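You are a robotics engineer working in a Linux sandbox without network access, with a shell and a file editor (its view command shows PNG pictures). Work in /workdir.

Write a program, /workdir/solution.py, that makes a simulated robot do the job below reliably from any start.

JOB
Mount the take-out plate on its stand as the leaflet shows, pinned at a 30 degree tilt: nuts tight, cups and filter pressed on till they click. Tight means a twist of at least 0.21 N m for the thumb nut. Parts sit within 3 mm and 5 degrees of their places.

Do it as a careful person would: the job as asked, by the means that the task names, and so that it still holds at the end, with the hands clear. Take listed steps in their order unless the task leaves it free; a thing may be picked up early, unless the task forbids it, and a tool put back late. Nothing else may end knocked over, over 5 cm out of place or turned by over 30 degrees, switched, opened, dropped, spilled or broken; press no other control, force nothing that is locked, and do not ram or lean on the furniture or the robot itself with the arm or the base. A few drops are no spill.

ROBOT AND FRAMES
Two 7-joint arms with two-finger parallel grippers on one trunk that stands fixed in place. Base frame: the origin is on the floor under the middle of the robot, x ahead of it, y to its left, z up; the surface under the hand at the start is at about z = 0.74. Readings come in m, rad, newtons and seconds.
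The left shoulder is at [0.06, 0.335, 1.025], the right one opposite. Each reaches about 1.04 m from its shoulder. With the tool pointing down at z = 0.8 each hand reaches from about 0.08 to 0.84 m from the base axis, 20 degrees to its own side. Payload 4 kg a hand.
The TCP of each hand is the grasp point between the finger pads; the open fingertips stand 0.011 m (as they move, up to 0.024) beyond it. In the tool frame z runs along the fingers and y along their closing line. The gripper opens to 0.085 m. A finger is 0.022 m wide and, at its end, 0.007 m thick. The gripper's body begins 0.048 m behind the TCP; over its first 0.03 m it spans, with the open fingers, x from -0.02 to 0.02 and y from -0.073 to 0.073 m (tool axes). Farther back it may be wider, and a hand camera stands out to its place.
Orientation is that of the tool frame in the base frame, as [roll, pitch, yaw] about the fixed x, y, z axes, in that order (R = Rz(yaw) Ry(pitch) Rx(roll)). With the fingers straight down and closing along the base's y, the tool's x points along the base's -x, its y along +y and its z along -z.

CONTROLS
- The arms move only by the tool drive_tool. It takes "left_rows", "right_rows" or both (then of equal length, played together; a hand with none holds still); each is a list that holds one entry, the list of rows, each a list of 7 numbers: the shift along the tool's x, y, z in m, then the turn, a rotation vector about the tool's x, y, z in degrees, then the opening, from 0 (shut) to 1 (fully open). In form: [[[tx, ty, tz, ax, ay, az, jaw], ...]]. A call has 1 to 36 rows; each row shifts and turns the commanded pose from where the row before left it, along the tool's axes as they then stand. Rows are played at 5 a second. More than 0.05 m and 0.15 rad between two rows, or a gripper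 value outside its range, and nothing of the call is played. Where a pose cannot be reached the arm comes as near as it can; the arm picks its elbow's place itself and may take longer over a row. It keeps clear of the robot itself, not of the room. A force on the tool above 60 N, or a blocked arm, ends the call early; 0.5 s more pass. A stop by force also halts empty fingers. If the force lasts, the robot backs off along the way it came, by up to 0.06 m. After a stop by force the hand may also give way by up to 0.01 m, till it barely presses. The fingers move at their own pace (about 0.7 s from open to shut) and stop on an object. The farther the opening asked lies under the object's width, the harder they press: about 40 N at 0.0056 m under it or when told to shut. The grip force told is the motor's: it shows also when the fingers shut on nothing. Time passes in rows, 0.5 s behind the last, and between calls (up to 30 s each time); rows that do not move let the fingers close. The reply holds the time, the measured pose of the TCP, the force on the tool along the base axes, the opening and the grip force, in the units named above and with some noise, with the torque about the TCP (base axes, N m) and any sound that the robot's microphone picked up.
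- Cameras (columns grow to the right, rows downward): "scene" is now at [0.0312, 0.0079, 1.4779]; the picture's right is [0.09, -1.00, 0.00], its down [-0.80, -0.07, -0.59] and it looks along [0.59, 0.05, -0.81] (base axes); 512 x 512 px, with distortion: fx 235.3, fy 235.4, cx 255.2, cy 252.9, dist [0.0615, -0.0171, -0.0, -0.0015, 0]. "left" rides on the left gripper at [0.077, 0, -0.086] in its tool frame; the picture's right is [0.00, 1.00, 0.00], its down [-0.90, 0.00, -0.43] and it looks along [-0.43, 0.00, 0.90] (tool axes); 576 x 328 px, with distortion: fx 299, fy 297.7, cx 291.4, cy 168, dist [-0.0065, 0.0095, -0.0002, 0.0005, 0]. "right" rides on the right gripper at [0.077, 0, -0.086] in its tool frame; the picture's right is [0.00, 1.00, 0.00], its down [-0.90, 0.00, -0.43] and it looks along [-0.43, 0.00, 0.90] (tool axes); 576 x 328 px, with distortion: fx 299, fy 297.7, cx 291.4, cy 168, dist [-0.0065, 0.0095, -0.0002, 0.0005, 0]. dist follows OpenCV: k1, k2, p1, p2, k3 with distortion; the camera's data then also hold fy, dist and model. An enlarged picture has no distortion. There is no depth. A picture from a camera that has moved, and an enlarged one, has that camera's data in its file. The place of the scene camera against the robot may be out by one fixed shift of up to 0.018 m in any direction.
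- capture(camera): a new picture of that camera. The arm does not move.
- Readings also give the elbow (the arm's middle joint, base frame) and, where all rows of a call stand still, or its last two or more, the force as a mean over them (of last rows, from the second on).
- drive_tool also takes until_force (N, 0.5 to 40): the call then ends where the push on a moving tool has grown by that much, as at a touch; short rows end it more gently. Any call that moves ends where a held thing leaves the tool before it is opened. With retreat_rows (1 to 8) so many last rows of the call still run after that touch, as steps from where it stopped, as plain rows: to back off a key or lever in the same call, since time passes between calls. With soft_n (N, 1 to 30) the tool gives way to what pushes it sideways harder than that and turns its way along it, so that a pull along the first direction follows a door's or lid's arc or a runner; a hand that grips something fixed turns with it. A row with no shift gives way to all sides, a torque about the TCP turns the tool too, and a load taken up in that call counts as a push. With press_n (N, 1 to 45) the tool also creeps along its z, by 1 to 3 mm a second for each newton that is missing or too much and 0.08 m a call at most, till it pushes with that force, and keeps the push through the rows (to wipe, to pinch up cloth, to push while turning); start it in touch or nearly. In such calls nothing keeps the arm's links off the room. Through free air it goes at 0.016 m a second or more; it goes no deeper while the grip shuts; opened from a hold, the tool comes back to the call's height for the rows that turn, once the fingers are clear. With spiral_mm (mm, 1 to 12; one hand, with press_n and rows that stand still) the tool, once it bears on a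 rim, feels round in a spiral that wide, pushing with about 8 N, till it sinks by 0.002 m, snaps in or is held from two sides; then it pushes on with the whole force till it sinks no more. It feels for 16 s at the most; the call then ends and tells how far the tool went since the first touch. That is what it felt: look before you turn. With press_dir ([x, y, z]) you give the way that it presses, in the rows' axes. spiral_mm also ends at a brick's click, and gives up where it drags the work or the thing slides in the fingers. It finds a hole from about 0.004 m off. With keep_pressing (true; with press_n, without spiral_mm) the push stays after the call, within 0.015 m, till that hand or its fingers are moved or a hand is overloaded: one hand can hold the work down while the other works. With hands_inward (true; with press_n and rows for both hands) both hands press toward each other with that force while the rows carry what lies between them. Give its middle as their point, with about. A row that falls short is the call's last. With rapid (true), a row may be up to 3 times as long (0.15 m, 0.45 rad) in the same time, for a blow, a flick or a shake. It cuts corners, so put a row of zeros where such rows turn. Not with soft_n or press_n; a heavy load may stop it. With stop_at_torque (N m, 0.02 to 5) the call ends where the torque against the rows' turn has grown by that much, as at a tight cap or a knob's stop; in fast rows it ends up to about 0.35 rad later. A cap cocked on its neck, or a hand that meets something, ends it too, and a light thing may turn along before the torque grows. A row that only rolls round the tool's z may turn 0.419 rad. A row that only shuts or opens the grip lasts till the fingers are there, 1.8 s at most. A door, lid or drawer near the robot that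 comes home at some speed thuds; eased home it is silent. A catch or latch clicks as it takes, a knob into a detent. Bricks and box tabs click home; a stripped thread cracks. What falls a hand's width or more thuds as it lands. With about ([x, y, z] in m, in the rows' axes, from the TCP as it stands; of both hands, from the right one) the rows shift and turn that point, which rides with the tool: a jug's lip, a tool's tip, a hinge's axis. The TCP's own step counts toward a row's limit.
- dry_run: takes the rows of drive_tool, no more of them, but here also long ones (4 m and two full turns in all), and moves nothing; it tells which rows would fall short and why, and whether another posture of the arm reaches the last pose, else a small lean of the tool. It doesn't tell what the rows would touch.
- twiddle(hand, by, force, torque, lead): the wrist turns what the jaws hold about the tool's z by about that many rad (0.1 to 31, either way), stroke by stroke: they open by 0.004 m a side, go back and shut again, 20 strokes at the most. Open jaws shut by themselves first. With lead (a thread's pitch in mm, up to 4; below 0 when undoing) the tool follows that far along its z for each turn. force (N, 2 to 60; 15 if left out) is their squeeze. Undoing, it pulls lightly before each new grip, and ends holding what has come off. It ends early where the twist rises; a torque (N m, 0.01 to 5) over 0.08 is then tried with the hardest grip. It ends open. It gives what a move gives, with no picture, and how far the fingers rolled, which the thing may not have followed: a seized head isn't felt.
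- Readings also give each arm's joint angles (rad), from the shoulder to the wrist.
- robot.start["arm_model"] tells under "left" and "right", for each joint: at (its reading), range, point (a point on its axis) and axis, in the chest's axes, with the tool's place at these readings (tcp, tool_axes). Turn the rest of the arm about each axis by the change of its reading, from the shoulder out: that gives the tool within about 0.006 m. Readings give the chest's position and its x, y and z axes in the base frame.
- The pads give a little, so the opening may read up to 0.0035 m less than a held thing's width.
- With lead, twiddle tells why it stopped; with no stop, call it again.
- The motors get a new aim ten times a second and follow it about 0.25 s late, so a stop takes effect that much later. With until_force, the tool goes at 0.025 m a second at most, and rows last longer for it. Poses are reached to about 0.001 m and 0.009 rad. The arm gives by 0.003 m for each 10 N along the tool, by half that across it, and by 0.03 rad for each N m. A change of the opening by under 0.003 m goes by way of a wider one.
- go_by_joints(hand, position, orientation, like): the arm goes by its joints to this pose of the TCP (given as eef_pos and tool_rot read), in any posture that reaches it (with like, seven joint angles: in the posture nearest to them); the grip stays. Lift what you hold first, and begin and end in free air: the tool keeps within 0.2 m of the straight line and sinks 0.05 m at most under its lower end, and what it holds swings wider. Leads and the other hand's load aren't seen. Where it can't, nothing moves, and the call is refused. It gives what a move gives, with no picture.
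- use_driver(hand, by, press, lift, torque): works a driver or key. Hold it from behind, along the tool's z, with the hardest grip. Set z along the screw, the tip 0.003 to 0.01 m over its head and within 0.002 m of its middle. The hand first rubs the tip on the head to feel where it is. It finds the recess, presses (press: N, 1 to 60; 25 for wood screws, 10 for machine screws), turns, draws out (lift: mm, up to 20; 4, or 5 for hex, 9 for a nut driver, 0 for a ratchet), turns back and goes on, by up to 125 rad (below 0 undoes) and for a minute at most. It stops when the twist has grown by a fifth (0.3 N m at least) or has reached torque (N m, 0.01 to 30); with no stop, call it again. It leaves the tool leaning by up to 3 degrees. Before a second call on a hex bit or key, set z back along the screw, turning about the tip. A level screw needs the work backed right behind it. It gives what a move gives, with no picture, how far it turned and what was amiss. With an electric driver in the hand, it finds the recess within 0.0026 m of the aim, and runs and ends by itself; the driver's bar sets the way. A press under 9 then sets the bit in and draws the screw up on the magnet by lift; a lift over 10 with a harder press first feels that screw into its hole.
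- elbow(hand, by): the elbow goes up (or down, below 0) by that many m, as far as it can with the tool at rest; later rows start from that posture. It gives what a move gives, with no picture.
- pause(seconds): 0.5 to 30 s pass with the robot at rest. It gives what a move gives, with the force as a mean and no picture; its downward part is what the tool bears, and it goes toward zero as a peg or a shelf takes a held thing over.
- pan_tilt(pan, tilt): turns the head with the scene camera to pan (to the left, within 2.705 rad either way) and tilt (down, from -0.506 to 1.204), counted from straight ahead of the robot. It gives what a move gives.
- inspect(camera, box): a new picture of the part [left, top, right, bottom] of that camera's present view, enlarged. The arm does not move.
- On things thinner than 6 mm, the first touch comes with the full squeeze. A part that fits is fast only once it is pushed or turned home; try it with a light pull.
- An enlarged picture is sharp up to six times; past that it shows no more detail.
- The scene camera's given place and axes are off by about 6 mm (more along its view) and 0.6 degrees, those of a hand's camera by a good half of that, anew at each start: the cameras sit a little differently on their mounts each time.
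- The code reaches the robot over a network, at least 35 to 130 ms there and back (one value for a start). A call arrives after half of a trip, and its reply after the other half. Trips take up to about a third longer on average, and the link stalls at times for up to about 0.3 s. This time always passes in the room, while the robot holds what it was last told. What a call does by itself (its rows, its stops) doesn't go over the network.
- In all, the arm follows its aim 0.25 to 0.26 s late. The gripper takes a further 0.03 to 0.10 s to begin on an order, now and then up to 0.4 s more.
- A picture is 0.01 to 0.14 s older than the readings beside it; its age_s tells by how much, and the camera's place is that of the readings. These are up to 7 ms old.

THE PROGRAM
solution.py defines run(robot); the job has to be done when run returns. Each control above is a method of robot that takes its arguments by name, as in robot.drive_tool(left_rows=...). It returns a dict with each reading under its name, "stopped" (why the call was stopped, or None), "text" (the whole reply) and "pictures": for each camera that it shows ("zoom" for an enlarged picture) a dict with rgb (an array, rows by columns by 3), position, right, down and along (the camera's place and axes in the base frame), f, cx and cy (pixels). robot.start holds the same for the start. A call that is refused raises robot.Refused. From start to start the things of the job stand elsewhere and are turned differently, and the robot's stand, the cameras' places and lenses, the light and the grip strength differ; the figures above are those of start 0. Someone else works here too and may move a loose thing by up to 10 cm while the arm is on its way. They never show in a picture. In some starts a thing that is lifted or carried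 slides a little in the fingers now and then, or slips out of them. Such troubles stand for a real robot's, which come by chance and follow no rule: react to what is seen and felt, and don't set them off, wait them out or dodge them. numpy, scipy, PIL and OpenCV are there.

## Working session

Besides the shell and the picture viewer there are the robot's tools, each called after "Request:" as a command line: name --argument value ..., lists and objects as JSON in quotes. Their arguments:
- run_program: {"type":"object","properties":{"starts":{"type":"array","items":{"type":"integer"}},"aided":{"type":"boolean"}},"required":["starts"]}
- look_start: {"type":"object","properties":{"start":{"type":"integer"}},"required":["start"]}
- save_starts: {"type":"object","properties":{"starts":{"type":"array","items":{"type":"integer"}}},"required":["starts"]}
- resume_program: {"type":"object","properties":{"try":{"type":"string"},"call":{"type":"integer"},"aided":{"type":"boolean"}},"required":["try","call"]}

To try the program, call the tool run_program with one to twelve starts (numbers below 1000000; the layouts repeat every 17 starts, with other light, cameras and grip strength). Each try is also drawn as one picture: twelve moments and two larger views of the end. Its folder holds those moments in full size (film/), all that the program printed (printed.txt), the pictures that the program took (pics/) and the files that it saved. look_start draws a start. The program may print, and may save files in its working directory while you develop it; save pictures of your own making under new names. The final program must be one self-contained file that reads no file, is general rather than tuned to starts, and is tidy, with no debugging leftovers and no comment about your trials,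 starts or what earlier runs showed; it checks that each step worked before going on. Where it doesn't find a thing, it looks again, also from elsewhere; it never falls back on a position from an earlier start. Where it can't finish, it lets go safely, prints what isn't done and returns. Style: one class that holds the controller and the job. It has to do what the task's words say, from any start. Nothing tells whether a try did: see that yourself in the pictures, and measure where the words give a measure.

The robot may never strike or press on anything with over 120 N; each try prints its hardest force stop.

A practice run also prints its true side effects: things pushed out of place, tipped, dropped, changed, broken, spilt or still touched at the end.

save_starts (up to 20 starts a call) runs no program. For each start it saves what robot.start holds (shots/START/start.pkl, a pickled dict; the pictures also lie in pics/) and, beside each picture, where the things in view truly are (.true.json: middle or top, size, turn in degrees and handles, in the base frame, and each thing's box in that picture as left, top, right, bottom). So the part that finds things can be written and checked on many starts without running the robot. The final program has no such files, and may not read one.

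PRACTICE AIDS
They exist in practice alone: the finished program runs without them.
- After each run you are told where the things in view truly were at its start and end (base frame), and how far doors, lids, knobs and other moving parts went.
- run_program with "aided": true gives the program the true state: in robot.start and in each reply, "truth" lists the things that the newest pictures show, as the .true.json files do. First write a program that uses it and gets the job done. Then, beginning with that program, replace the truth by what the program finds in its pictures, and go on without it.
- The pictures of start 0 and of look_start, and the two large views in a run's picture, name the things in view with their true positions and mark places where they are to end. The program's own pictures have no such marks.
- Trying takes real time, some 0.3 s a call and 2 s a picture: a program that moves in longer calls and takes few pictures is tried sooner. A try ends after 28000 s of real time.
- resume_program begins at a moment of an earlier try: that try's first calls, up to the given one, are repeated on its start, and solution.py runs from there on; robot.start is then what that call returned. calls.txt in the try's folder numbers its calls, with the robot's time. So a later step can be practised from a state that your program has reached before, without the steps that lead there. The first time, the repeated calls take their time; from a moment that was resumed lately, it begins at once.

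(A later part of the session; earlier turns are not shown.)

```bash
cd /workdir && cat src/e_motion.py src/f_looking.py
```

```text
# ---------------------------------------------------------------- the controller and the job

TRIES = 12
CELLS = grid(range(-220, 381, 10), range(-640, 641, 10), (0,)).reshape(-1, 129, 3)
SURVEY = np.vstack([grid((-90, 140), (-520, -300, 300, 520), (0,)), grid((-130, 130), (0,), (0,))])


class Job:
    """One arm works at a time, while the other waits to its side. A RuntimeError is a setback."""

    def __init__(self, robot):
        self.robot, self.state, self.lenses = robot, robot.start, robot.start["pictures"]
        chest = placed(1000 * np.array(self.state["chest position"]),
                       Rotation.from_matrix(np.transpose(self.state["chest axes"])))
        self.arms = {hand: make_arm(self.state["arm_model"][hand], chest, self.tool(hand)) for hand in HANDS}
        self.mounts, self.tones, self.plans = {}, {}, {}
        self.hand, self.aim, self.opening = HANDS[0], self.tool(HANDS[0]), FULL_GAP
        self.held, self.way_out, self.clicked = None, None, False
        self.stand, self.tilt, self.leaflet = None, 0.0, None
        self.sightings, self.done, self.bare = [], [], np.zeros(CELLS.shape[:2], np.uint8)
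        self.attempt, self.dice = 0, np.random.default_rng(0)

    # ------------------------------------------------------------ readings and plain moves

    def tool(self, hand=None):
        hand = hand or self.hand
        return placed(1000 * np.array(self.state[hand + "_eef_pos"]),
                      Rotation.from_euler("xyz", self.state[hand + "_tool_rot"]))

    def angles(self, hand=None):
        return np.array(self.state[(hand or self.hand) + "_joint angles"])

    def gap(self):
        return 1000 * self.state[self.hand + "_finger_gap"]

    def command(self, control, **arguments):
        """Calls a control that moves the robot, and tells why it stopped, if it did."""
        try:
            self.state = getattr(self.robot, control)(**arguments)
        except self.robot.Refused as refusal:
            raise RuntimeError(f"the robot refused a move ({refusal})") from refusal
        self.clicked |= bool(re.search(r"heard:.*(click|snap)", self.state["text"]))
        if self.held and self.opening == 0 and self.gap() < 3:
            self.aim = self.tool()
            raise RuntimeError(f"the {self.held.kind.name} slipped out of the fingers")
        return self.state["stopped"]

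    def drive(self, steps, **options):
        rows = [[*map(float, step[:3] / 1000), *map(float, np.degrees(step[3:])), float(self.opening / FULL_GAP)]
                for step in steps]
        return self.command("drive_tool", **{self.hand + "_rows": [rows]}, **options)

    def open_to(self, gap):
        if gap != self.opening:
            self.opening = min(gap, FULL_GAP)
            self.drive(np.zeros((1, 6)))

    def follow(self, poses, **options):
        """Drives through the poses, a row for each; tells why the tool stopped, if it did."""
        for first in range(0, len(poses), 36):
            path = [self.aim, *poses[first:first + 36]]
            stopped = self.drive([to_step(inv(a) @ b) for a, b in zip(path, path[1:])], **options)
            self.aim = self.tool() if stopped else path[-1]
            if stopped:
                return stopped
        return None

    def slide(self, pose, stride, **options):
        """Goes straight to a pose, in rows of about a stride."""
        return self.follow(spaced([self.aim, pose], stride, 0.1), **options)

    def go(self, pose, angles):
        """One move by the joints."""
        yaw = np.arctan2(pose[Y, X], pose[X, X])
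        rest = turn(Z, -np.degrees(yaw)) @ pose
        orientation = [np.arctan2(-rest[Y, Z], rest[Y, Y]), np.arctan2(-rest[Z, X], rest[X, X]), yaw]
        stopped = self.command("go_by_joints", hand=self.hand, position=(pose[:3, 3] / 1000).tolist(),
                               orientation=[float(a) for a in orientation], like=angles.tolist())
        self.aim = self.tool() if stopped else pose
        if stopped or norm(self.tool()[:3, 3] - pose[:3, 3]) > 10:
            raise RuntimeError(f"the arm did not arrive ({stopped})")

    # ------------------------------------------------------------ moves through the room

    def place_of(self, seat):
        return cradle_on(self.stand, self.tilt) @ seat.pose

    def fixtures(self, without=None):
        """The stand with all that is mounted on it, and the leaflet; the stand's base comes first."""
        solids = stand_solids(self.stand, self.tilt)
        for seat in self.done:
            solids += [] if seat is without else part_solids(seat.kind, self.place_of(seat))
        if self.leaflet is not None:
            solids.append(block(self.leaflet @ LEAFLET_LEAN, (-4, -216, 4), (12, 216, 305)))
        return solids

    def room(self, floor=0.0):
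        """The table, raised by floor, the head's pole, the wall and the leaflet's prop."""
        solids = [block(np.eye(4), (-3000, -3000, 0), (3000, 3000, TABLE + floor)), HEAD_POLE]
        if self.stand is not None:
            solids.append(block(self.stand, (420, -2000, 0), (900, 2000, 2000)))
        if self.leaflet is not None:
            solids.append(block(self.leaflet @ LEAFLET_LEAN, (-8, -220, -10), (170, 220, 310)))
        return solids

    def solids(self, floor=0.0):
        return self.room(floor) + ([] if self.stand is None else self.fixtures())

    def litter(self, but):
        """The room that the loose parts take up, but for one at a point."""
        return [drum(shift(*seen.point[:2], TABLE), seen.kind.radius + 8, 0, CLUTTER) for seen in self.sightings
                if seen.trust > 0.3 and norm(seen.point - but) > seen.kind.radius + 25]

    def other_arm(self, hand):
        other = HANDS[hand == HANDS[0]]
        frames = joint_frames(self.arms[other], self.angles(other))
        return [drum(shift(*p), 70, -70, 70) for p in link_points(frames)] + [drum(frames[7], 115, -320, 35)]

    def balls(self):
        """The balls that cover the working hand and its load."""
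        balls = hand_balls(self.gap())
        return np.vstack([balls, part_balls(self.held.kind, self.held.pose)]) if self.held else balls

    def room_along(self, first, last, solids):
        """The least clearance of the arm and its load on the straight way between two postures."""
        frames = joint_frames(self.arms[self.hand], np.linspace(first, last, int(abs(last - first).max() / 0.02) + 2))
        return min(clearance(frames[7], self.balls(), solids).min(), distance(link_points(frames), solids).min() - 65)

    def route(self, goal):
        """Postures that lead to the goal clear of everything known."""
        arm, start, solids = self.arms[self.hand], self.angles(), self.solids(CLUTTER) + self.other_arm(self.hand)
        nodes = [start, goal]
        for angles in (start, goal, (start + goal) / 2):
            tool = joint_frames(arm, angles)[7]
            inward = unit((arm.shoulder - tool[:3, 3]) * (1, 1, 0))
            for away in (70 * UP, -70 * tool[:3, Z], 160 * UP + 40 * inward, 260 * UP + 140 * inward):
                nodes.append(solve_joints(arm, shift(*away + 15 * self.attempt * self.dice.normal(size=3)) @ tool, angles))
        room = [self.room_along(node, node, solids) for node in nodes]
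        queue, reached = [(0.0, True, [0])], set()
        while queue:
            cost, checked, way = heapq.heappop(queue)
            here = way[-1]
            if here in reached:
                continue
            if not checked:
                least = self.room_along(nodes[way[-2]], nodes[here], solids)
                if least > min(12, room[way[-2]] - 2, room[here] - 2):
                    tight = max(0, 15 - least) / 4 * norm(nodes[here] - nodes[way[-2]])
                    heapq.heappush(queue, (cost + tight, True, way))
            elif here == 1:
                return [nodes[k] for k in way[1:]]
            else:
                reached.add(here)
                for k, node in enumerate(nodes):
                    if k == 1 or room[k] > min(4, room[here]):
                        heapq.heappush(queue, (cost + 0.5 + norm(node - nodes[here]), False, way + [k]))
        raise RuntimeError("there is no clear way for the arm")

    def travel(self, pose, angles):
        """Goes to a pose in legs so short that the robot keeps to the way that was checked."""
        arm, legs = self.arms[self.hand], self.route(angles)
        while legs:
            tools = joint_frames(arm, np.linspace(self.angles(), legs[0], 15))[7]
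            path = tools[:, :3, 3]
            if (norm(path - np.linspace(path[0], path[-1], 15), axis=1).max() > 150
                    or path[:, Z].min() < path[[0, -1], Z].min() - 30):
                legs.insert(0, (self.angles() + legs[0]) / 2)
            else:
                self.go(tools[-1] if len(legs) > 1 else pose, legs.pop(0))

    def raised(self, path):
        """A tool's path lifted just clear of everything, and its cost: high, awkward or near the table's edge is bad."""
        lifts = np.arange(0, 301, 10)
        solids = self.solids(TRAYS) + self.litter(self.held.origin[:3, 3]) + self.other_arm(self.hand)
        solids += [drum(shift(*arm.shoulder), 100, -400, 100) for arm in self.arms.values()]
        room = clearance(shift(z=lifts)[:, None] @ path, self.balls(), solids).min(-1)
        spans = norm(path[:, None, :3, 3] - path[:, :3, 3], axis=-1)
        blocked = room < np.minimum(8, (room[0, [0, -1]] - 2 + spans[:, [0, -1]] / 10).min(1))
        needed = (blocked * (lifts[:, None] + 10)).max(0)
        path = shift(z=(needed - np.maximum(1.5 * spans - 25, 0)).max(1)) @ path
        x, _, height = carry(inv(self.stand), path[:, :3, 3]).T
        strain = min(self.effort(self.hand, path)[1].max(), 20)
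        cost = height.max() + np.mean(height + np.maximum(-110 - x, 0)) + np.trace(spans, 1) / 20 + 20 * strain
        return path, np.inf if blocked[-1].any() else cost

    def convey(self, pose, angles):
        """Takes a load to a pose at a gentle pace, low and over the table, turning the way that the wrist allows."""
        tools = joint_frames(self.arms[self.hand], np.linspace(self.angles(), angles, 30))[7]
        twist = np.degrees(sum(to_step(inv(a) @ b)[3 + Z] for a, b in zip(tools, tools[1:])))
        step, shares = to_step(inv(self.aim) @ pose @ turn(Z, -twist)), np.linspace(0, 1, 60)
        path = np.array([self.aim @ from_step(step * share) for share in shares]) @ turn(Z, twist * shares)
        first, last = carry(inv(self.stand), path[[0, -1], :3, 3])
        beside, options = 195 + self.held.kind.radius, []
        for lane in ((), (-60,), (-90,), (-120,)):
            detour = grid(lane, np.clip([first[Y], last[Y]], -beside, beside), [TRAYS])
            corners = carry(self.stand, [first, *detour, last])
            ends = np.cumsum([0, *norm(np.diff(corners, axis=0), axis=1)])
            path[:, :3, 3] = np.transpose([np.interp(shares * ends[-1], ends, values) for values in corners.T])
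            options.append(self.raised(path))
        path, cost = min(options, key=lambda pair: pair[1])
        if np.isfinite(cost) and (stopped := self.follow(spaced([self.aim, *path, pose], 20, 0.12))):
            raise RuntimeError(f"the arm did not arrive ({stopped})")
        if apart(self.tool(), pose) > 4:
            self.travel(pose, angles)

    def hover(self, tool, way):
        """Goes to the start of the way in to a tool pose, in the posture that suits that pose."""
        above, angles = shift(*way) @ tool, self.effort(self.hand, tool[None], self.angles() if self.held else None)[0]
        angles = solve_joints(self.arms[self.hand], above, angles[0])
        if self.held:
            self.convey(above, angles)
        else:
            self.travel(above, angles)

    def bend_wrist(self):
        """Swings the elbow out, where that can be done, since the tool wobbles when a straight wrist rolls it."""
        pose = self.aim
        if abs(self.angles()[5]) < WRIST_BEND:
            with contextlib.suppress(RuntimeError):
                self.travel(pose, postures(self.arms[self.hand], pose[None], self.angles(), 0.05, 0.9)[0][0])
            self.slide(pose, 15)

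    def back_off(self):
        """Leaves the work along the way that the hand came."""
        way, self.way_out = self.way_out, None
        if way is not None:
            self.aim = self.tool()
            self.slide(shift(*way) @ self.aim, 15)

    def park(self):
        arm = self.arms[self.hand]
        side = np.sign(arm.shoulder[Y])
        poses = shift(*arm.shoulder + (130, 340 * side, 115)) @ turn(Z, np.arange(0, 360, 30)) @ turn(Y, 180)
        angles, cost = self.effort(self.hand, poses)
        if norm(self.tool()[:3, 3] - poses[0, :3, 3]) > 20:
            self.travel(poses[cost.argmin()], angles[cost.argmin()])

    def use(self, hand):
        if hand != self.hand:
            self.park()
            self.hand, self.aim = hand, self.tool(hand)
            self.opening = min(self.gap(), FULL_GAP)

    def effort(self, hand, tools, loaded=None):
        """Postures for tool poses and their costs; a hand keeps near the posture in which it took its load.

        After a setback chance has a say, so that other ways are tried.
        """
        near, tie = (self.angles(hand), 0.2) if loaded is None else (loaded, 1.0)
        angles, cost = postures(self.arms[hand], tools, near, tie)
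        cost[distance(link_points(joint_frames(self.arms[hand], angles)), self.room(CLUTTER)).min(0) < 80] = np.inf
        return angles, cost + 0.6 * self.attempt * self.dice.random(len(cost))

    # ------------------------------------------------------------ looking

    def camera(self):
        return self.tool() @ self.mounts.get(self.hand, CAMERA_MOUNT)

    def develop(self, picture):
        view = make_view(picture, self.camera(), finger_solids(self.tool(), self.gap()))
        if self.hand in self.tones:
            sort_colours(view, self.tones[self.hand], self.fixtures()[1:])
        return view

    def frame(self):
        """All that the working hand's camera shows."""
        view = self.develop(self.robot.capture(camera=self.hand)["pictures"][self.hand])
        if self.hand in self.tones and not self.held:
            self.take_stock(view)
        return view

    def zoom(self, kind, point):
        """A picture enlarged to suit a part at a point."""
        if kind is PLATE:
            return self.frame()
        lens, (x, y, z) = self.lenses[self.hand], np.maximum(carry(inv(self.camera()), point), (-np.inf, -np.inf, 50))
        size = np.array(np.shape(lens["rgb"])[1::-1])
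        half = size / 2 * min((kind.length + 45) * lens["f"] / z / size[1], 0.6)
        middle = np.clip(np.array([x, y]) * lens["f"] / z + (lens["cx"], lens["cy"]), half, size - half)
        box = [round(float(edge)) for edge in np.r_[middle - half, middle + half]]
        return self.develop(self.robot.inspect(camera=self.hand, box=box)["pictures"]["zoom"])

    def viewpoint(self, hand, target, reach, slope, unlike):
        """The cost, hand, tool pose and posture of the best view of a point, other than the given views."""
        azimuth, slopes, roll = grid(range(0, 360, 30), (10, 25, 38, 50, 62), range(0, 360, 30)).T
        cameras = shift(*target) @ turn(Z, azimuth) @ turn(Y, 180 - slopes) @ turn(Z, roll) @ shift(z=-reach)
        tools = cameras @ inv(CAMERA_MOUNT)
        angles, cost = self.effort(hand, tools)
        cost += abs(slopes - slope) / 25 + angle_between(tools[:, :3, Z], -UP) / 120 + 0.8 * (hand != self.hand)
        cost += 6 * hidden(target + 14 * grid((-1, 1), (-1, 1), (0,))[:, None], cameras[:, :3, 3], self.fixtures()).mean(0)
        for view in unlike:
            cost += np.maximum(0, 45 - angle_between(cameras[:, :3, Z], view.camera[:3, Z])) / 12
            cost += np.maximum(0, 70 - angle_between(cameras[:, :3, X], view.camera[:3, X])) / 70
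        cost[clearance(tools, hand_balls(FULL_GAP), self.solids(CLUTTER)).min(-1) < 20] = np.inf
        best = cost.argmin()
        return cost[best], hand, tools[best], angles[best]

    def look(self, target, reach, slope, unlike=(), hands=None):
        """A hand camera's view of a point, or None where no hand gets there."""
        cost, hand, tool, angles = min(self.viewpoint(hand, target, reach, slope, unlike) for hand in hands or self.mounts)
        if np.isinf(cost):
            return None
        self.use(hand)
        self.travel(tool, angles)
        self.open_to(FULL_GAP)
        return self.frame()

    def find_stand(self):
        """Finds the stand and the leaflet roughly, with the head's camera."""
        for hand in HANDS:
            self.use(hand)
            self.park()
        for pan in (self.state["head pan, tilt"][0], 0, 0.7, -0.7):
            self.command("pan_tilt", pan=pan, tilt=0.8 + 0.04 * self.attempt)
            picture = self.robot.capture(camera="scene")["pictures"]["scene"]
            axes = np.transpose([picture[axis] for axis in ("right", "down", "along")])
            view = make_view(picture, placed(1000 * np.array(picture["position"]), Rotation.from_matrix(axes)))
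            self.stand = spot_stand(view)
            self.leaflet = None if self.stand is None else spot_leaflet(view, self.stand)
            if self.leaflet is not None:
                return
        raise RuntimeError("the stand and its leaflet are not to be seen")

    def calibrate(self, hand):
        """Finds how a hand's camera sits on it, and the stand exactly."""
        views, tools = [], []
        for point in carry(self.stand, [(0, 150, 125), (-120, 0, 30), (0, -150, 125), (60, 0, 110)]):
            if view := self.look(point, 300, 38, views, [hand]):
                views.append(view)
                tools.append(self.tool())
        if len(views) > 2:
            stand = match_stand(views, self.stand, 45, 6)[0]
            mount, stand, share = fit_mount(views, tools, stand, self.tilt, (20, 20, 0.05, 0.01, 0.01, 5))
            if share < 0.38:
                raise RuntimeError(f"the {hand} camera's pictures do not fit the stand")
            self.leaflet = shift(*(stand - self.stand)[:3, 3]) @ self.leaflet
            self.stand = stand @ from_step(to_step(inv(stand) @ self.stand) * len(self.mounts) / 2)
            self.mounts[hand], self.tones[hand] = mount, table_tone(views, stand)
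            for view in views:
                sort_colours(view, self.tones[hand], self.fixtures()[1:])
                self.take_stock(view)

    def take_stock(self, view):
        """Notes where the table is bare, and what looks like a loose part."""
        pixels = project(view, carry(self.stand, CELLS))
        seen = sample(view.free, pixels) > 0.99
        self.bare[seen] = sample(view.colours["table"], pixels)[seen] > 0.3
        for sighting in self.sightings:
            sighting.trust *= 1 - 0.7 * sample(view.colours["table"], project(view, sighting.point[None]))[0]
        for kind in KINDS:
            for pixel in part_spots(view, kind):
                point = at_height(view, pixel, kind.mark + 4)
                local, scale = carry(inv(self.stand), point), pixels_per_mm(view, point)
                if scale > 0.55 and norm(CELLS[..., :2] - local[:2], axis=-1).min() < 10:
                    attached = kind in (DOWEL, CUP) and patch_length(view, kind.colour, pixel) > 7.2 * kind.radius * scale
                    self.sighting(kind, point).trust += scale * (0.02 if attached else 1)

    def sighting(self, kind, point):
        for known in self.sightings:
            if known.kind is kind and norm(known.point - point) < 12 + kind.radius:
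                known.point = point
                return known
        self.sightings.append(SimpleNamespace(kind=kind, point=point, trust=0.0, failures=0))
        return self.sightings[-1]

    def examine(self, kind, point):
        """Looks from two sides at what was sighted near a point; gives the part, if it is one."""
        frames, views, pixels = [], [], []
        for leeway in (130, 35):
            frame = self.look(point, 205 + kind.radius / 2, 30, frames)
            seen = [(at_height(frame, pixel, kind.mark + 4), pixel) for pixel in (part_spots(frame, kind) if frame else ())]
            if seen := [pair for pair in seen if norm(pair[0] - point) < leeway]:
                point, pixel = min(seen, key=lambda pair: norm(pair[0] - point))
            elif frame and frames:
                pixel = project(frame, point)
            else:
                return None
            frames.append(frame)
            pixels.append(pixel)
            views.append(frame if kind is PLATE else self.zoom(kind, point))
        if kind is PLATE:
            pose = settle(views, kind, spot_plate(frames[0]), self.fixtures(), rise=10, rock=4)[0]
        else:
            low = np.mean([at_height(frame, pixel, kind.width / 2) for frame, pixel in zip(frames, pixels)], axis=0)
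            pose = guess_part(views, kind, (crossing(frames, pixels), low), self.fixtures())
        score = credit(views, kind, pose, self.fixtures())
        self.note("examine", kind=kind, pose=pose, score=score, views=views)
        if score < kind.credible:
            return None
        return SimpleNamespace(kind=kind, pose=pose, frames=frames, sighting=self.sighting(kind, point))

    def find(self, kind):
        """Examines the likely sightings of a part, searches the table for more, and last tries the unlikely ones."""
        places, tried = list(carry(self.stand, SURVEY)), set()
        while True:
            odds = [(seen.trust / 20 ** seen.failures, k) for k, seen in enumerate(self.sightings)
                    if seen.kind is kind and k not in tried]
            likelihood, best = max(odds, default=(0, None))
            if likelihood > (0.4 if places else 0.03 / (1 + self.attempt) ** 4):
                if part := self.examine(kind, self.sightings[best].point):
                    return part
                tried.add(best)
                self.sightings[best].failures += 1
            elif places:
                places.sort(key=lambda place: norm(place - self.tool()[:3, 3]))
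                self.look(places.pop(0), 350, 10 + 20 * (self.attempt % 3))
            else:
                raise RuntimeError(f"no loose {kind.name} is to be seen")

    def check_hold(self):
        """Looks at how the held part sits in the fingers now, and allows for it where it has slid."""
        kind, believed = self.held.kind, self.tool() @ self.held.pose
        view = self.zoom(kind, carry(believed, kind.length / 2 * UP))
        x, _, z = -(self.tool() + self.held.origin @ inv(self.held.pose))[Z, :3]
        pads = self.tool() @ shift(z=fingertip(self.gap()) - 4) @ turn(Y, np.degrees(np.arctan2(x, z)))
        pose, share = fit_held(view, kind, believed, pads)
        self.note("hold", kind=kind, pose=pose, prior=believed, score=share, views=[view])
        self.held.pose = inv(self.tool()) @ pose
        if share < 0.15 or angle_between(pose[:3, Z], believed[:3, Z]) > 25:
            raise RuntimeError(f"the {kind.name} sits askew in the fingers")

    def in_place(self, seat):
        """Whether a part is to be seen true on its seat, from where the hand is or else from two other sides."""
        kind, place, views = seat.kind, self.place_of(seat), []
        point = carry(place, kind.mark * UP)
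        while len(views) < 3 and (not views or self.look(point, 205 + kind.radius / 2, 35, views)):
            views.append(view := self.zoom(kind, point))
            pose, share = fit_part([view], kind, place, (1, 1, 2, 2, 2, 0.3), (3, 2, 2, 1.5, 1, 1), self.fixtures(seat))
            body = beyond_outline(view, kind, pose, 5) < 0
            coloured = np.sum(view.all_colours[kind.colour] * view.clear * body) / (np.sum(body) + 5)
            self.note("seated", kind=kind, pose=pose, prior=place, score=share, views=[view], more=(round(coloured, 2), round(apart(pose, place), 1)))
            if share > 0.3 and coloured > 0.2 and apart(pose, place) < 4.5:
                *lean, spin = np.degrees(to_step(inv(place) @ pose)[3:])
                return abs(spin) < 0.4 and (norm(lean) < 3.7 or kind is PIN)
        return False
```

```bash
cd /workdir && cat src/g_handling.py src/h_job.py
```

```text
    # ------------------------------------------------------------ choosing how to hold a part

    def rate(self, hand, tools, ways, gap, solids, part=None, loaded=None):
        """Postures and costs for working at tool poses, coming and going along the ways; minds what lies round a part."""
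        balls, costs = hand_balls(gap) * (1, 1, 1, 1.1), np.full(tools.shape[:-2], np.inf)
        angles = np.zeros(costs.shape + (7,))
        path = shift(*np.moveaxis(np.multiply.outer([0, 0.3, 1], np.broadcast_to(ways, costs.shape + (3,))), -1, 0)) @ tools
        slant = angle_between(tools[..., :3, Z], -UP)
        keep = (clearance(tools, balls, solids[:1]).min(-1) > 1.2) & (slant < STEEPEST)
        if keep.any():
            angles[keep], cost = self.effort(hand, tools[keep], None if loaded is None else (angles + loaded)[keep])
            costs[keep] = 0.6 * cost + 0.3 * self.effort(hand, path[-1, keep], angles[keep])[1] + (slant[keep] / 60) ** 4
        keep = np.isfinite(costs)
        if keep.any():
            room = clearance(path[:, keep], balls, solids).min(0)
            costs[keep] += np.where(room.min(-1) > 1.2, np.maximum(6 + balls[:, 3] / 3 - room, 0).sum(-1) / 25, np.inf)
        if keep.any() and part:
            lifts = shift(*np.multiply.outer(np.linspace(0, 1, 6), ways[keep]).T)
            room = clearance(lifts, part_balls(part.kind, part.pose), self.fixtures()[1:]).min(-1)
            costs[keep] += np.where(room.min(1) > min(3, room[0, 0] - 1), 0, np.inf)
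            costs[keep] += np.maximum(0, -clearance(path[:, keep], balls, self.litter(part.sighting.point)).min((0, 2))) / 2
            lowest = carry(path[:2, keep], balls[:, :3]) - balls[:, 3:] * UP
            costs[keep] += crowding(part.frames, lowest).mean(0) @ (0.4 + balls[:, 3] / 10)
        return angles, costs

    def choose(self, costs):
        """Takes the hand that has the cheapest of some options, and tells which option that is."""
        hand = min(costs, key=lambda hand: costs[hand].min() + (hand != self.hand))
        if np.isinf(costs[hand].min()):
            raise RuntimeError("no hand gets there")
        self.use(hand)
        return costs[hand].argmin()

    def best_carry(self, hand, part, grips, goal):
        """The cheapest way for a hand to take a part with one of the grips to one of a goal's poses."""
        kind, upright = part.kind, abs(part.pose[Z, Z]) > 0.7
        spins = turn(Z, np.arange(0, 360, 15 if upright and kind is not PLATE else 180))
        tools = part.pose @ spins @ grips.poses[:, None]
        pegged = part.pose[Z, Z] > 0.7 and (kind is DOWEL or abs(part.pose[Z, 3] - SUPPORTS[1]) < 1)
        ways = np.broadcast_to(lifting(part.pose[:3, Z] if pegged else -tools[..., :3, Z]), tools.shape[:2] + (3,))
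        angles, taking = self.rate(hand, tools, ways, grips.width + 10, self.solids(), part)
        taking += grips.costs[:, None]
        order = np.argsort(taking.min(1))
        chosen = order[:max(np.isfinite(taking).any(1).sum(), 1)]
        if not goal.final:
            suits = workable(stances(kind) @ grips.poses[chosen, None], grips.width)
            chosen = chosen[np.unique(np.c_[grips.leans[chosen], suits], axis=0, return_index=True)[1]]
        totals = taking[chosen].min(1)[:, None] + goal.costs + 0.5 * (hand != self.hand)
        totals += self.rate(hand, goal.poses @ grips.poses[chosen, None], goal.way, grips.width + 6, self.solids(),
                            loaded=angles[chosen, taking[chosen].argmin(1), None])[1]
        k, target = np.unravel_index(totals.argmin(), totals.shape)
        best = chosen[k], taking[chosen[k]].argmin()
        return SimpleNamespace(cost=totals.min(), hand=hand, pose=part.pose @ spins[best[1]], grip=grips.poses[best[0]],
                               width=grips.width, way=ways[best], goal=goal, target=goal.poses[target])

    def seating(self, seat):
        """The goal of a part's seat, at every spin that fits."""
        poses = self.place_of(seat) @ turn(Z, np.arange(0, 360, 180 if seat.kind is PLATE else 15))
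        return SimpleNamespace(poses=poses, costs=np.zeros(len(poses)), way=(seat.stroke + 45) * poses[0, :3, Z], final=True)

    def resting(self, seat, near):
        """The goal of a bare spot of the table where a seat's part is easy to take again, best standing."""
        kind, cells = seat.kind, CELLS[::3, ::3].reshape(-1, 3)

        def rates(tools):
            ways = lifting(-tools[..., :3, Z])
            return np.array([self.rate(hand, tools, ways, kind.width + 10, self.solids())[1] for hand in self.mounts])

        elbow_room = 10 * cv2.distanceTransform(np.pad(self.bare, 1), cv2.DIST_L2, 5)[1:-1:3, 1:-1:3].ravel()
        points, elbow_room = carry(self.stand, cells[elbow_room > 35]), elbow_room[elbow_room > 35]
        spots = shift(*points.T)[:, None] @ turn(Z, np.arange(0, 360, 30))
        tools = spots[:, ::2, None] @ shift(z=10) @ turn(Y, [180, 225]) @ shift(z=-25)
        costs = rates(tools).clip(0, 9).mean(2).sum(2).min(0)
        costs += (norm(points - near, axis=1) + norm(points - self.stand[:3, 3], axis=1)) / 400
        costs += np.maximum(0, 80 - elbow_room) / 15
        best = np.argsort(costs)[:15]
        poses = spots[best, :, None] @ stances(kind)
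        costs = costs[best, None, None] + angle_between(poses[..., :3, Z], self.place_of(seat)[:3, Z]) / 30
        costs += (np.inf if kind is PIN else 2, 9, 9, 16, 16, 36)
        standing, lying = np.split(rates(poses[:, :, :3, None] @ righting_holds(kind)), [1], axis=3)
        righting = lying if kind is PIN else lying + standing.min((1, 2), keepdims=True)
        costs[..., 1:5] += righting.min((0, 3, 4), initial=18)[..., None]
        return SimpleNamespace(poses=poses.reshape(-1, 4, 4), costs=costs.ravel(), way=LIFT * UP, final=False)

    def plan(self, part, seat):
        """How to take a part to its seat or else, where it lies badly for that, to a better spot."""
        kind, plans = part.kind, []
        stages = [(holds(kind, kind.leans[:2]), True, 4.5)]
        stages += [(holds(kind, kind.leans[2:]), True, 11)] if kind.leans[2:] else []
        stages += [(holds(kind, range(0, 166, 15)), False, 29)] if kind is not PLATE else []
        stages += [(holds(kind, range(90, 166, 15), shank=True), False, 29)] if kind in (PIN, DOWEL, CUP) else []
        stages += [(end_holds(kind), False, 0)] if kind is not PLATE else []
        for grips, direct, fair in stages:
            goal = self.seating(seat) if direct else self.resting(seat, part.pose[:3, 3])
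            plans += [self.best_carry(hand, part, grips, goal) for hand in self.mounts]
            plan = min(plans, key=lambda plan: plan.cost)
            if plan.cost < fair + self.attempt / 2:
                break
        self.note("plan", plan=plan, plans=plans)
        return plan

    # ------------------------------------------------------------ handling parts

    def grip(self, tool, way, width):
        """Goes in gently to a tool pose, and shuts the fingers on something that wide."""
        self.way_out = way
        self.slide(shift(*way / 2) @ tool, 15)
        if self.slide(tool, 4, until_force=6):
            raise RuntimeError("the fingers met something on their way")
        self.open_to(0)
        if abs(self.gap() - width) > 3:
            raise RuntimeError("the fingers did not close on the part")

    def pick(self, part, plan):
        """Makes sure that the part still lies there, and lifts it."""
        kind = part.kind
        self.use(plan.hand)
        self.open_to(plan.width + 10)
        self.hover(plan.pose @ plan.grip, plan.way)
        view = self.zoom(kind, carry(plan.pose, kind.length / 2 * UP))
        pose = settle([view], kind, plan.pose, self.fixtures(), rise=0.02, rock=0.05)[0]
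        self.note("again", kind=kind, pose=pose, prior=plan.pose, score=credit([view], kind, pose, self.fixtures()), views=[view])
        if credit([view], kind, pose, self.fixtures()) < kind.credible - 0.1 or apart(pose, plan.pose) > 6:
            raise RuntimeError(f"the {kind.name} is no longer where it was")
        self.grip(pose @ plan.grip, plan.way, plan.width)
        grip = plan.grip @ shift(*to_step(inv(pose @ plan.grip) @ self.tool())[:3] * (1, 0, 1))
        self.held = SimpleNamespace(kind=kind, pose=inv(grip), origin=pose)
        self.sightings = [sighting for sighting in self.sightings if sighting is not part.sighting]
        self.slide(shift(*plan.way) @ self.aim, 12)
        self.way_out = None

    def let_go(self):
        self.held = None
        if self.opening == 0:
            self.open_to(self.gap() + 6)
        self.back_off()

    def put_down(self, target):
        """Lowers the held part till it touches, and leaves it there."""
        kind = self.held.kind
        self.hover(target @ inv(self.held.pose), LIFT * UP)
        with contextlib.suppress(RuntimeError):
            self.check_hold()
        self.slide(shift(z=LIFT / 2) @ target @ inv(self.held.pose), 5, until_force=4)
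        self.lower()
        self.sighting(kind, carry(target, kind.mark * UP)).trust = 99

    def lower(self):
        self.way_out = LIFT * UP
        self.slide(shift(z=TABLE - self.aim[Z, 3]) @ self.aim, 1.5, until_force=4)
        self.let_go()

    def set_aside(self):
        """Puts the plate back where it lay, or any other held part on a bare spot."""
        kind, target = self.held.kind, self.held.origin
        if kind is not PLATE:
            goal = self.resting(next(seat for seat in SEATS if seat.kind is kind), self.tool()[:3, 3])
            tools = goal.poses @ inv(self.held.pose)
            costs = goal.costs + self.rate(self.hand, tools, goal.way, self.gap() + 6, self.solids(-10), loaded=self.angles())[1]
            target = goal.poses[costs.argmin()]
        self.put_down(target)

    def rake(self, part):
        """Pushes a part that no hand can take toward more room, with the shut fingertips."""
        kind, middle = part.kind, carry(part.pose, part.kind.length / 2 * UP)
        heading, azimuth, slope, spin, aside = grid(*[range(0, 360, 45)] * 2, (0, 15, 30, 45), range(0, 360, 90), (-7, 0, 7)).T
        tracks = shift(*middle[:2] - self.stand[:2, 3], underside(kind, part.pose) + 4 - TABLE) @ self.stand @ turn(Z, heading)
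        tips = shift(np.array([[-20], [15], [50]]) - kind.length / 2, aside, 11 * np.sin(np.radians(slope)))
        strokes = tracks @ tips @ turn(Z, azimuth) @ turn(Y, 180 - slope) @ turn(Z, spin) @ shift(z=-fingertip(0))
        ways, ends = lifting(-strokes[..., :3, Z]), carry(tracks, (50, 0, 2))
        extra = abs(aside) / 2 + slope / 15 + 300 / np.maximum(distance(ends, self.fixtures()), 1)
        extra += 10 * crowding(part.frames, np.array([ends, carry(strokes[0], fingertip(0) * UP)])).sum(0)
        extra += 99 * (carry(inv(self.stand), ends)[:, X] < CELLS[4, 0, X])
        best = self.choose({hand: self.rate(hand, strokes, ways, 0, self.solids())[1].sum(0) + extra for hand in self.mounts})
        self.open_to(0)
        self.hover(strokes[0, best], ways[0, best])
        self.way_out = ways[0, best]
        if not self.slide(strokes[0, best], 4, until_force=6):
            self.slide(strokes[-1, best], 4, until_force=6)
            self.sighting(kind, ends[best]).trust = 99

    def push(self, axis, force, **options):
        direction = [float(v) for v in -axis @ self.tool()[:3, :3]]
        self.drive(np.zeros((8, 6)), press_n=force, press_dir=direction, **options)

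    def insert(self, seat, target, way):
        """Brings the held part home on its seat, feeling for the way in where it lands on a rim."""
        kind, axis = seat.kind, target[:3, Z]
        self.hover(target @ inv(self.held.pose), way)
        if kind is NUT:
            self.bend_wrist()
        self.check_hold()
        home = target @ inv(self.held.pose)

        def proud():
            return (self.tool() - home)[:3, 3] @ axis

        def seated(slack=7.5):
            return self.clicked if kind in (FILTER, CUP) else proud() < (THREAD + 2.5 if kind is NUT else slack)

        self.way_out, self.clicked = way, False
        if not self.slide(shift(*(seat.stroke + 12) * axis) @ home, 5, until_force=5):
            self.slide(shift(*-5 * axis) @ home, 2, until_force=5)
        self.note("in", home=home)
        if proud() > seat.stroke + 7:
            raise RuntimeError(f"something is in the way of the {seat.name}")
        if not seated(slack=2.5) and proud() < seat.stroke - 3:
            self.push(axis, 12)
            self.note("in", home=home)
        if not seated():
            self.push(axis, 12, spiral_mm=4)
            self.note("in", home=home)
        if not seated() and kind in (FILTER, CUP):
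            self.push(axis, 20)
            self.note("in", home=home)
        if not seated():
            raise RuntimeError(f"the {seat.name} did not go home")
        if kind is NUT and proud() < THREAD / 3:
            raise RuntimeError(f"the {seat.name} does not meet the thread")
        if kind is NUT:
            self.tighten(target)
        self.done.append(seat)
        self.let_go()

    def tighten(self, place):
        """Runs the nut down its stud till the wrist twice feels it tight; takes it off again where that fails.

        Weak fingers ratchet over the knurl, so the twist asked for eases in the end, but stays above the job's.
        """
        rolls, whole = [], 2 * np.pi * THREAD / PITCH

        def resists(twist):
            stopped = self.command("twiddle", hand=self.hand, by=7, force=20, torque=twist, lead=PITCH)
            rolls.append(float(re.search(r"fingers rolled: (\S+)", self.state["text"])[1]))
            self.centre_on(place @ shift(z=THREAD * max(0, 1 - sum(rolls) / whole)))
            return "torque" in (stopped or "")

        if not any(resists(twist) and resists(TWISTS[-1]) for twist in TWISTS) or sum(rolls) < 0.7 * whole:
            for _ in range(4):
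                if self.command("twiddle", hand=self.hand, by=-15, force=40, lead=-PITCH):
                    break
            self.open_to(0)
            raise RuntimeError("the thumb nut does not run down tight")

    def centre_on(self, nut):
        """Sets the open fingers truly round a nut; from above where they have strayed or the wrist has straightened."""
        self.aim, self.opening = self.tool(), max(self.gap(), 1)
        local = inv(nut) @ self.aim
        spin = np.degrees(np.arctan2(local[Y, X], local[X, X]))
        tool = nut @ shift(z=fingertip(NUT.width) + 6) @ turn(Z, spin) @ turn(X, 180)
        if abs(self.angles()[5]) < WRIST_BEND or norm(local[:2, 3]) > 4 or self.gap() < NUT.width + 4:
            self.follow(spaced([self.aim, *shift(*self.way_out) @ [self.aim, tool]], 15, 0.1))
            self.open_to(NUT.width + 14)
            self.bend_wrist()
        self.slide(tool, 4, until_force=6)

    # ------------------------------------------------------------ the leaflet's steps

    def measure_tilt(self):
        views = []
        for _ in range(3):
            if view := self.look(carry(cradle_on(self.stand, self.tilt) @ LEVER, 120 * UP), 220, 45, views):
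                views.append(view)
        tilt, share = spot_tilt(views, self.stand)
        self.note("tilt", tilt=tilt, share=share, views=views)
        if share < 0.25:
            raise RuntimeError("the cradle's tilt cannot be made out")
        self.tilt = tilt

    def tilt_cradle(self):
        """Swings the lever till the cradle stands at its angle."""
        if self.attempt:
            self.measure_tilt()
        spin, lean = grid(range(0, 360, 30), (-30, 0, 30)).T
        grips = LEVER @ shift(z=92) @ turn(Z, spin) @ turn(Y, 180 - lean) @ shift(z=-fingertip(KNOB_WIDTH))
        arcs = cradle_on(self.stand, np.linspace(self.tilt, TILT, 16))[:, None] @ grips
        ends, solids = arcs[[0, -1]], self.room() + stand_solids(self.stand, TILT)[:-1]
        costs = {hand: self.rate(hand, ends, -70 * ends[..., :3, Z], 45, solids)[1].sum(0) + abs(lean) / 30 for hand in self.mounts}
        arc = arcs[:, self.choose(costs)]
        self.open_to(45)
        self.hover(arc[0], -70 * arc[0, :3, Z])
        self.grip(arc[0], -70 * arc[0, :3, Z], KNOB_WIDTH)
        self.follow(arc[1:], until_force=25)
        self.tilt, self.way_out = TILT, -70 * self.tool()[:3, Z]
        self.let_go()
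        self.measure_tilt()
        if abs(self.tilt - TILT) > 2:
            raise RuntimeError(f"the cradle stands at {self.tilt:.0f} degrees")
        self.tilt = TILT

    def mount(self, seat):
        """Fetches a part for a seat, setting it down on the way where it needs another grip."""
        slipped_here = self.attempt and seat not in self.done and norm((self.tool() - self.place_of(seat))[:3, 3]) < 160
        if slipped_here and seat.kind in (PLATE, DOWEL) and self.in_place(seat):
            self.done.append(seat)
        for _ in range(4):
            if seat in self.done:
                break
            part = self.find(seat.kind)
            plan = self.plans[seat.name] = self.plan(part, seat)
            if np.isinf(plan.cost):
                part.sighting.failures += 1
                self.rake(part)
                continue
            self.pick(part, plan)
            if plan.goal.final:
                self.insert(seat, plan.target, plan.goal.way)
            else:
                self.put_down(plan.target)
        if seat not in self.done:
            raise RuntimeError(f"the {seat.name} needs ever new grips")
        if not self.in_place(seat):
            if seat.kind is not NUT:
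                self.take_again(seat)
            raise RuntimeError(f"the {seat.name} does not sit true")

    def take_again(self, seat):
        """Grips a badly seated part as it was fitted, to take it off; for the plate the grip alone may square it."""
        plan = self.plans[seat.name]
        self.use(plan.hand)
        self.open_to(plan.width + 6)
        self.hover(plan.target @ plan.grip, plan.goal.way)
        if seat.kind is not PLATE or self.attempt % 2:
            self.done.remove(seat)
        self.grip(plan.target @ plan.grip, plan.goal.way, plan.width)
        if seat not in self.done:
            self.held = SimpleNamespace(kind=seat.kind, pose=inv(plan.grip), origin=plan.pose)

    def press_home(self, seat, force):
        """Pushes the pin or a dowel fully in with the shut fingertips, and feels that its head ends where it should."""
        place = self.place_of(seat)
        spin, lean = grid(range(0, 360, 15), (0, -60, -45, 45, 60)).T
        tools = place @ shift(z=seat.kind.length) @ turn(Z, spin) @ turn(Y, 180 - lean)
        tools = tools @ shift(-11 * np.sign(lean), 0, -fingertip(0))
        way, solids = 50 * place[:3, Z], self.room() + self.fixtures(seat)
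        tool = tools[self.choose({hand: self.rate(hand, tools, way, 0, solids)[1] + 2 * (lean != 0) for hand in self.mounts})]
        self.open_to(0)
        self.hover(tool, way)
        self.way_out = way
        self.slide(shift(*way / 4) @ tool, 4, until_force=10)
        touched = self.slide(shift(*-way / 2) @ tool, 1, until_force=force + 4 * self.attempt)
        self.note("in", home=tool)
        proud = (self.tool() - tool)[:3, 3] @ place[:3, Z]
        self.back_off()
        if not touched or not -4 < proud < 2:
            raise RuntimeError(f"the {seat.name} is not fully home")

    def step_back(self):
        self.look(carry(cradle_on(self.stand, TILT), (0, -20, 20)), 260, 30)

    def recover(self):
        """Backs off, and puts down what the hand still holds or notes where it was lost."""
        if self.held and self.opening == 0 and self.gap() > 3:
            self.back_off()
            self.set_aside()
        elif self.held:
            self.sighting(self.held.kind, np.r_[self.tool()[:2, 3], TABLE + 15]).trust = 99
        self.let_go()

    def persist(self, step, *arguments):
        """Tries a step till it works, in ever bolder ways and then once more from the start."""
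        for count in range(TRIES):
            self.attempt = count % 6 + count // 6
            try:
                self.recover()
                return step(*arguments)
            except RuntimeError as setback:
                print(f"Setback: {setback}.")
                if count == TRIES - 1:
                    raise

    def work(self):
        """Does the leaflet's steps, and then goes over them again to see that everything still sits."""
        self.persist(self.find_stand)
        for hand in reversed(HANDS):
            self.persist(self.calibrate, hand)
        self.persist(self.tilt_cradle)
        for seat in SEATS:
            self.persist(self.mount, seat)
            if seat.kind in (PIN, DOWEL):
                self.persist(self.press_home, seat, 8 if seat.kind is PIN else 16)
        self.persist(self.press_home, SEATS[0], 8)
        self.persist(self.step_back)
        for seat in SEATS[2:]:
            self.persist(self.mount, seat)

    def run(self):
        try:
            self.work()
            outcome = "The plate is mounted."
        except RuntimeError as setback:
            missing = ", ".join(seat.name for seat in SEATS if seat not in self.done)
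            outcome = f"The job is not done: {setback}. Parts not fitted: {missing or 'none'}."
        with contextlib.suppress(RuntimeError):
            self.recover()
        with contextlib.suppress(RuntimeError):
            if self.held:
                self.lower()
            self.persist(self.park)
        print(outcome)

    def note(self, *a, **k):
        pass


def run(robot):
    Job(robot).run()
```

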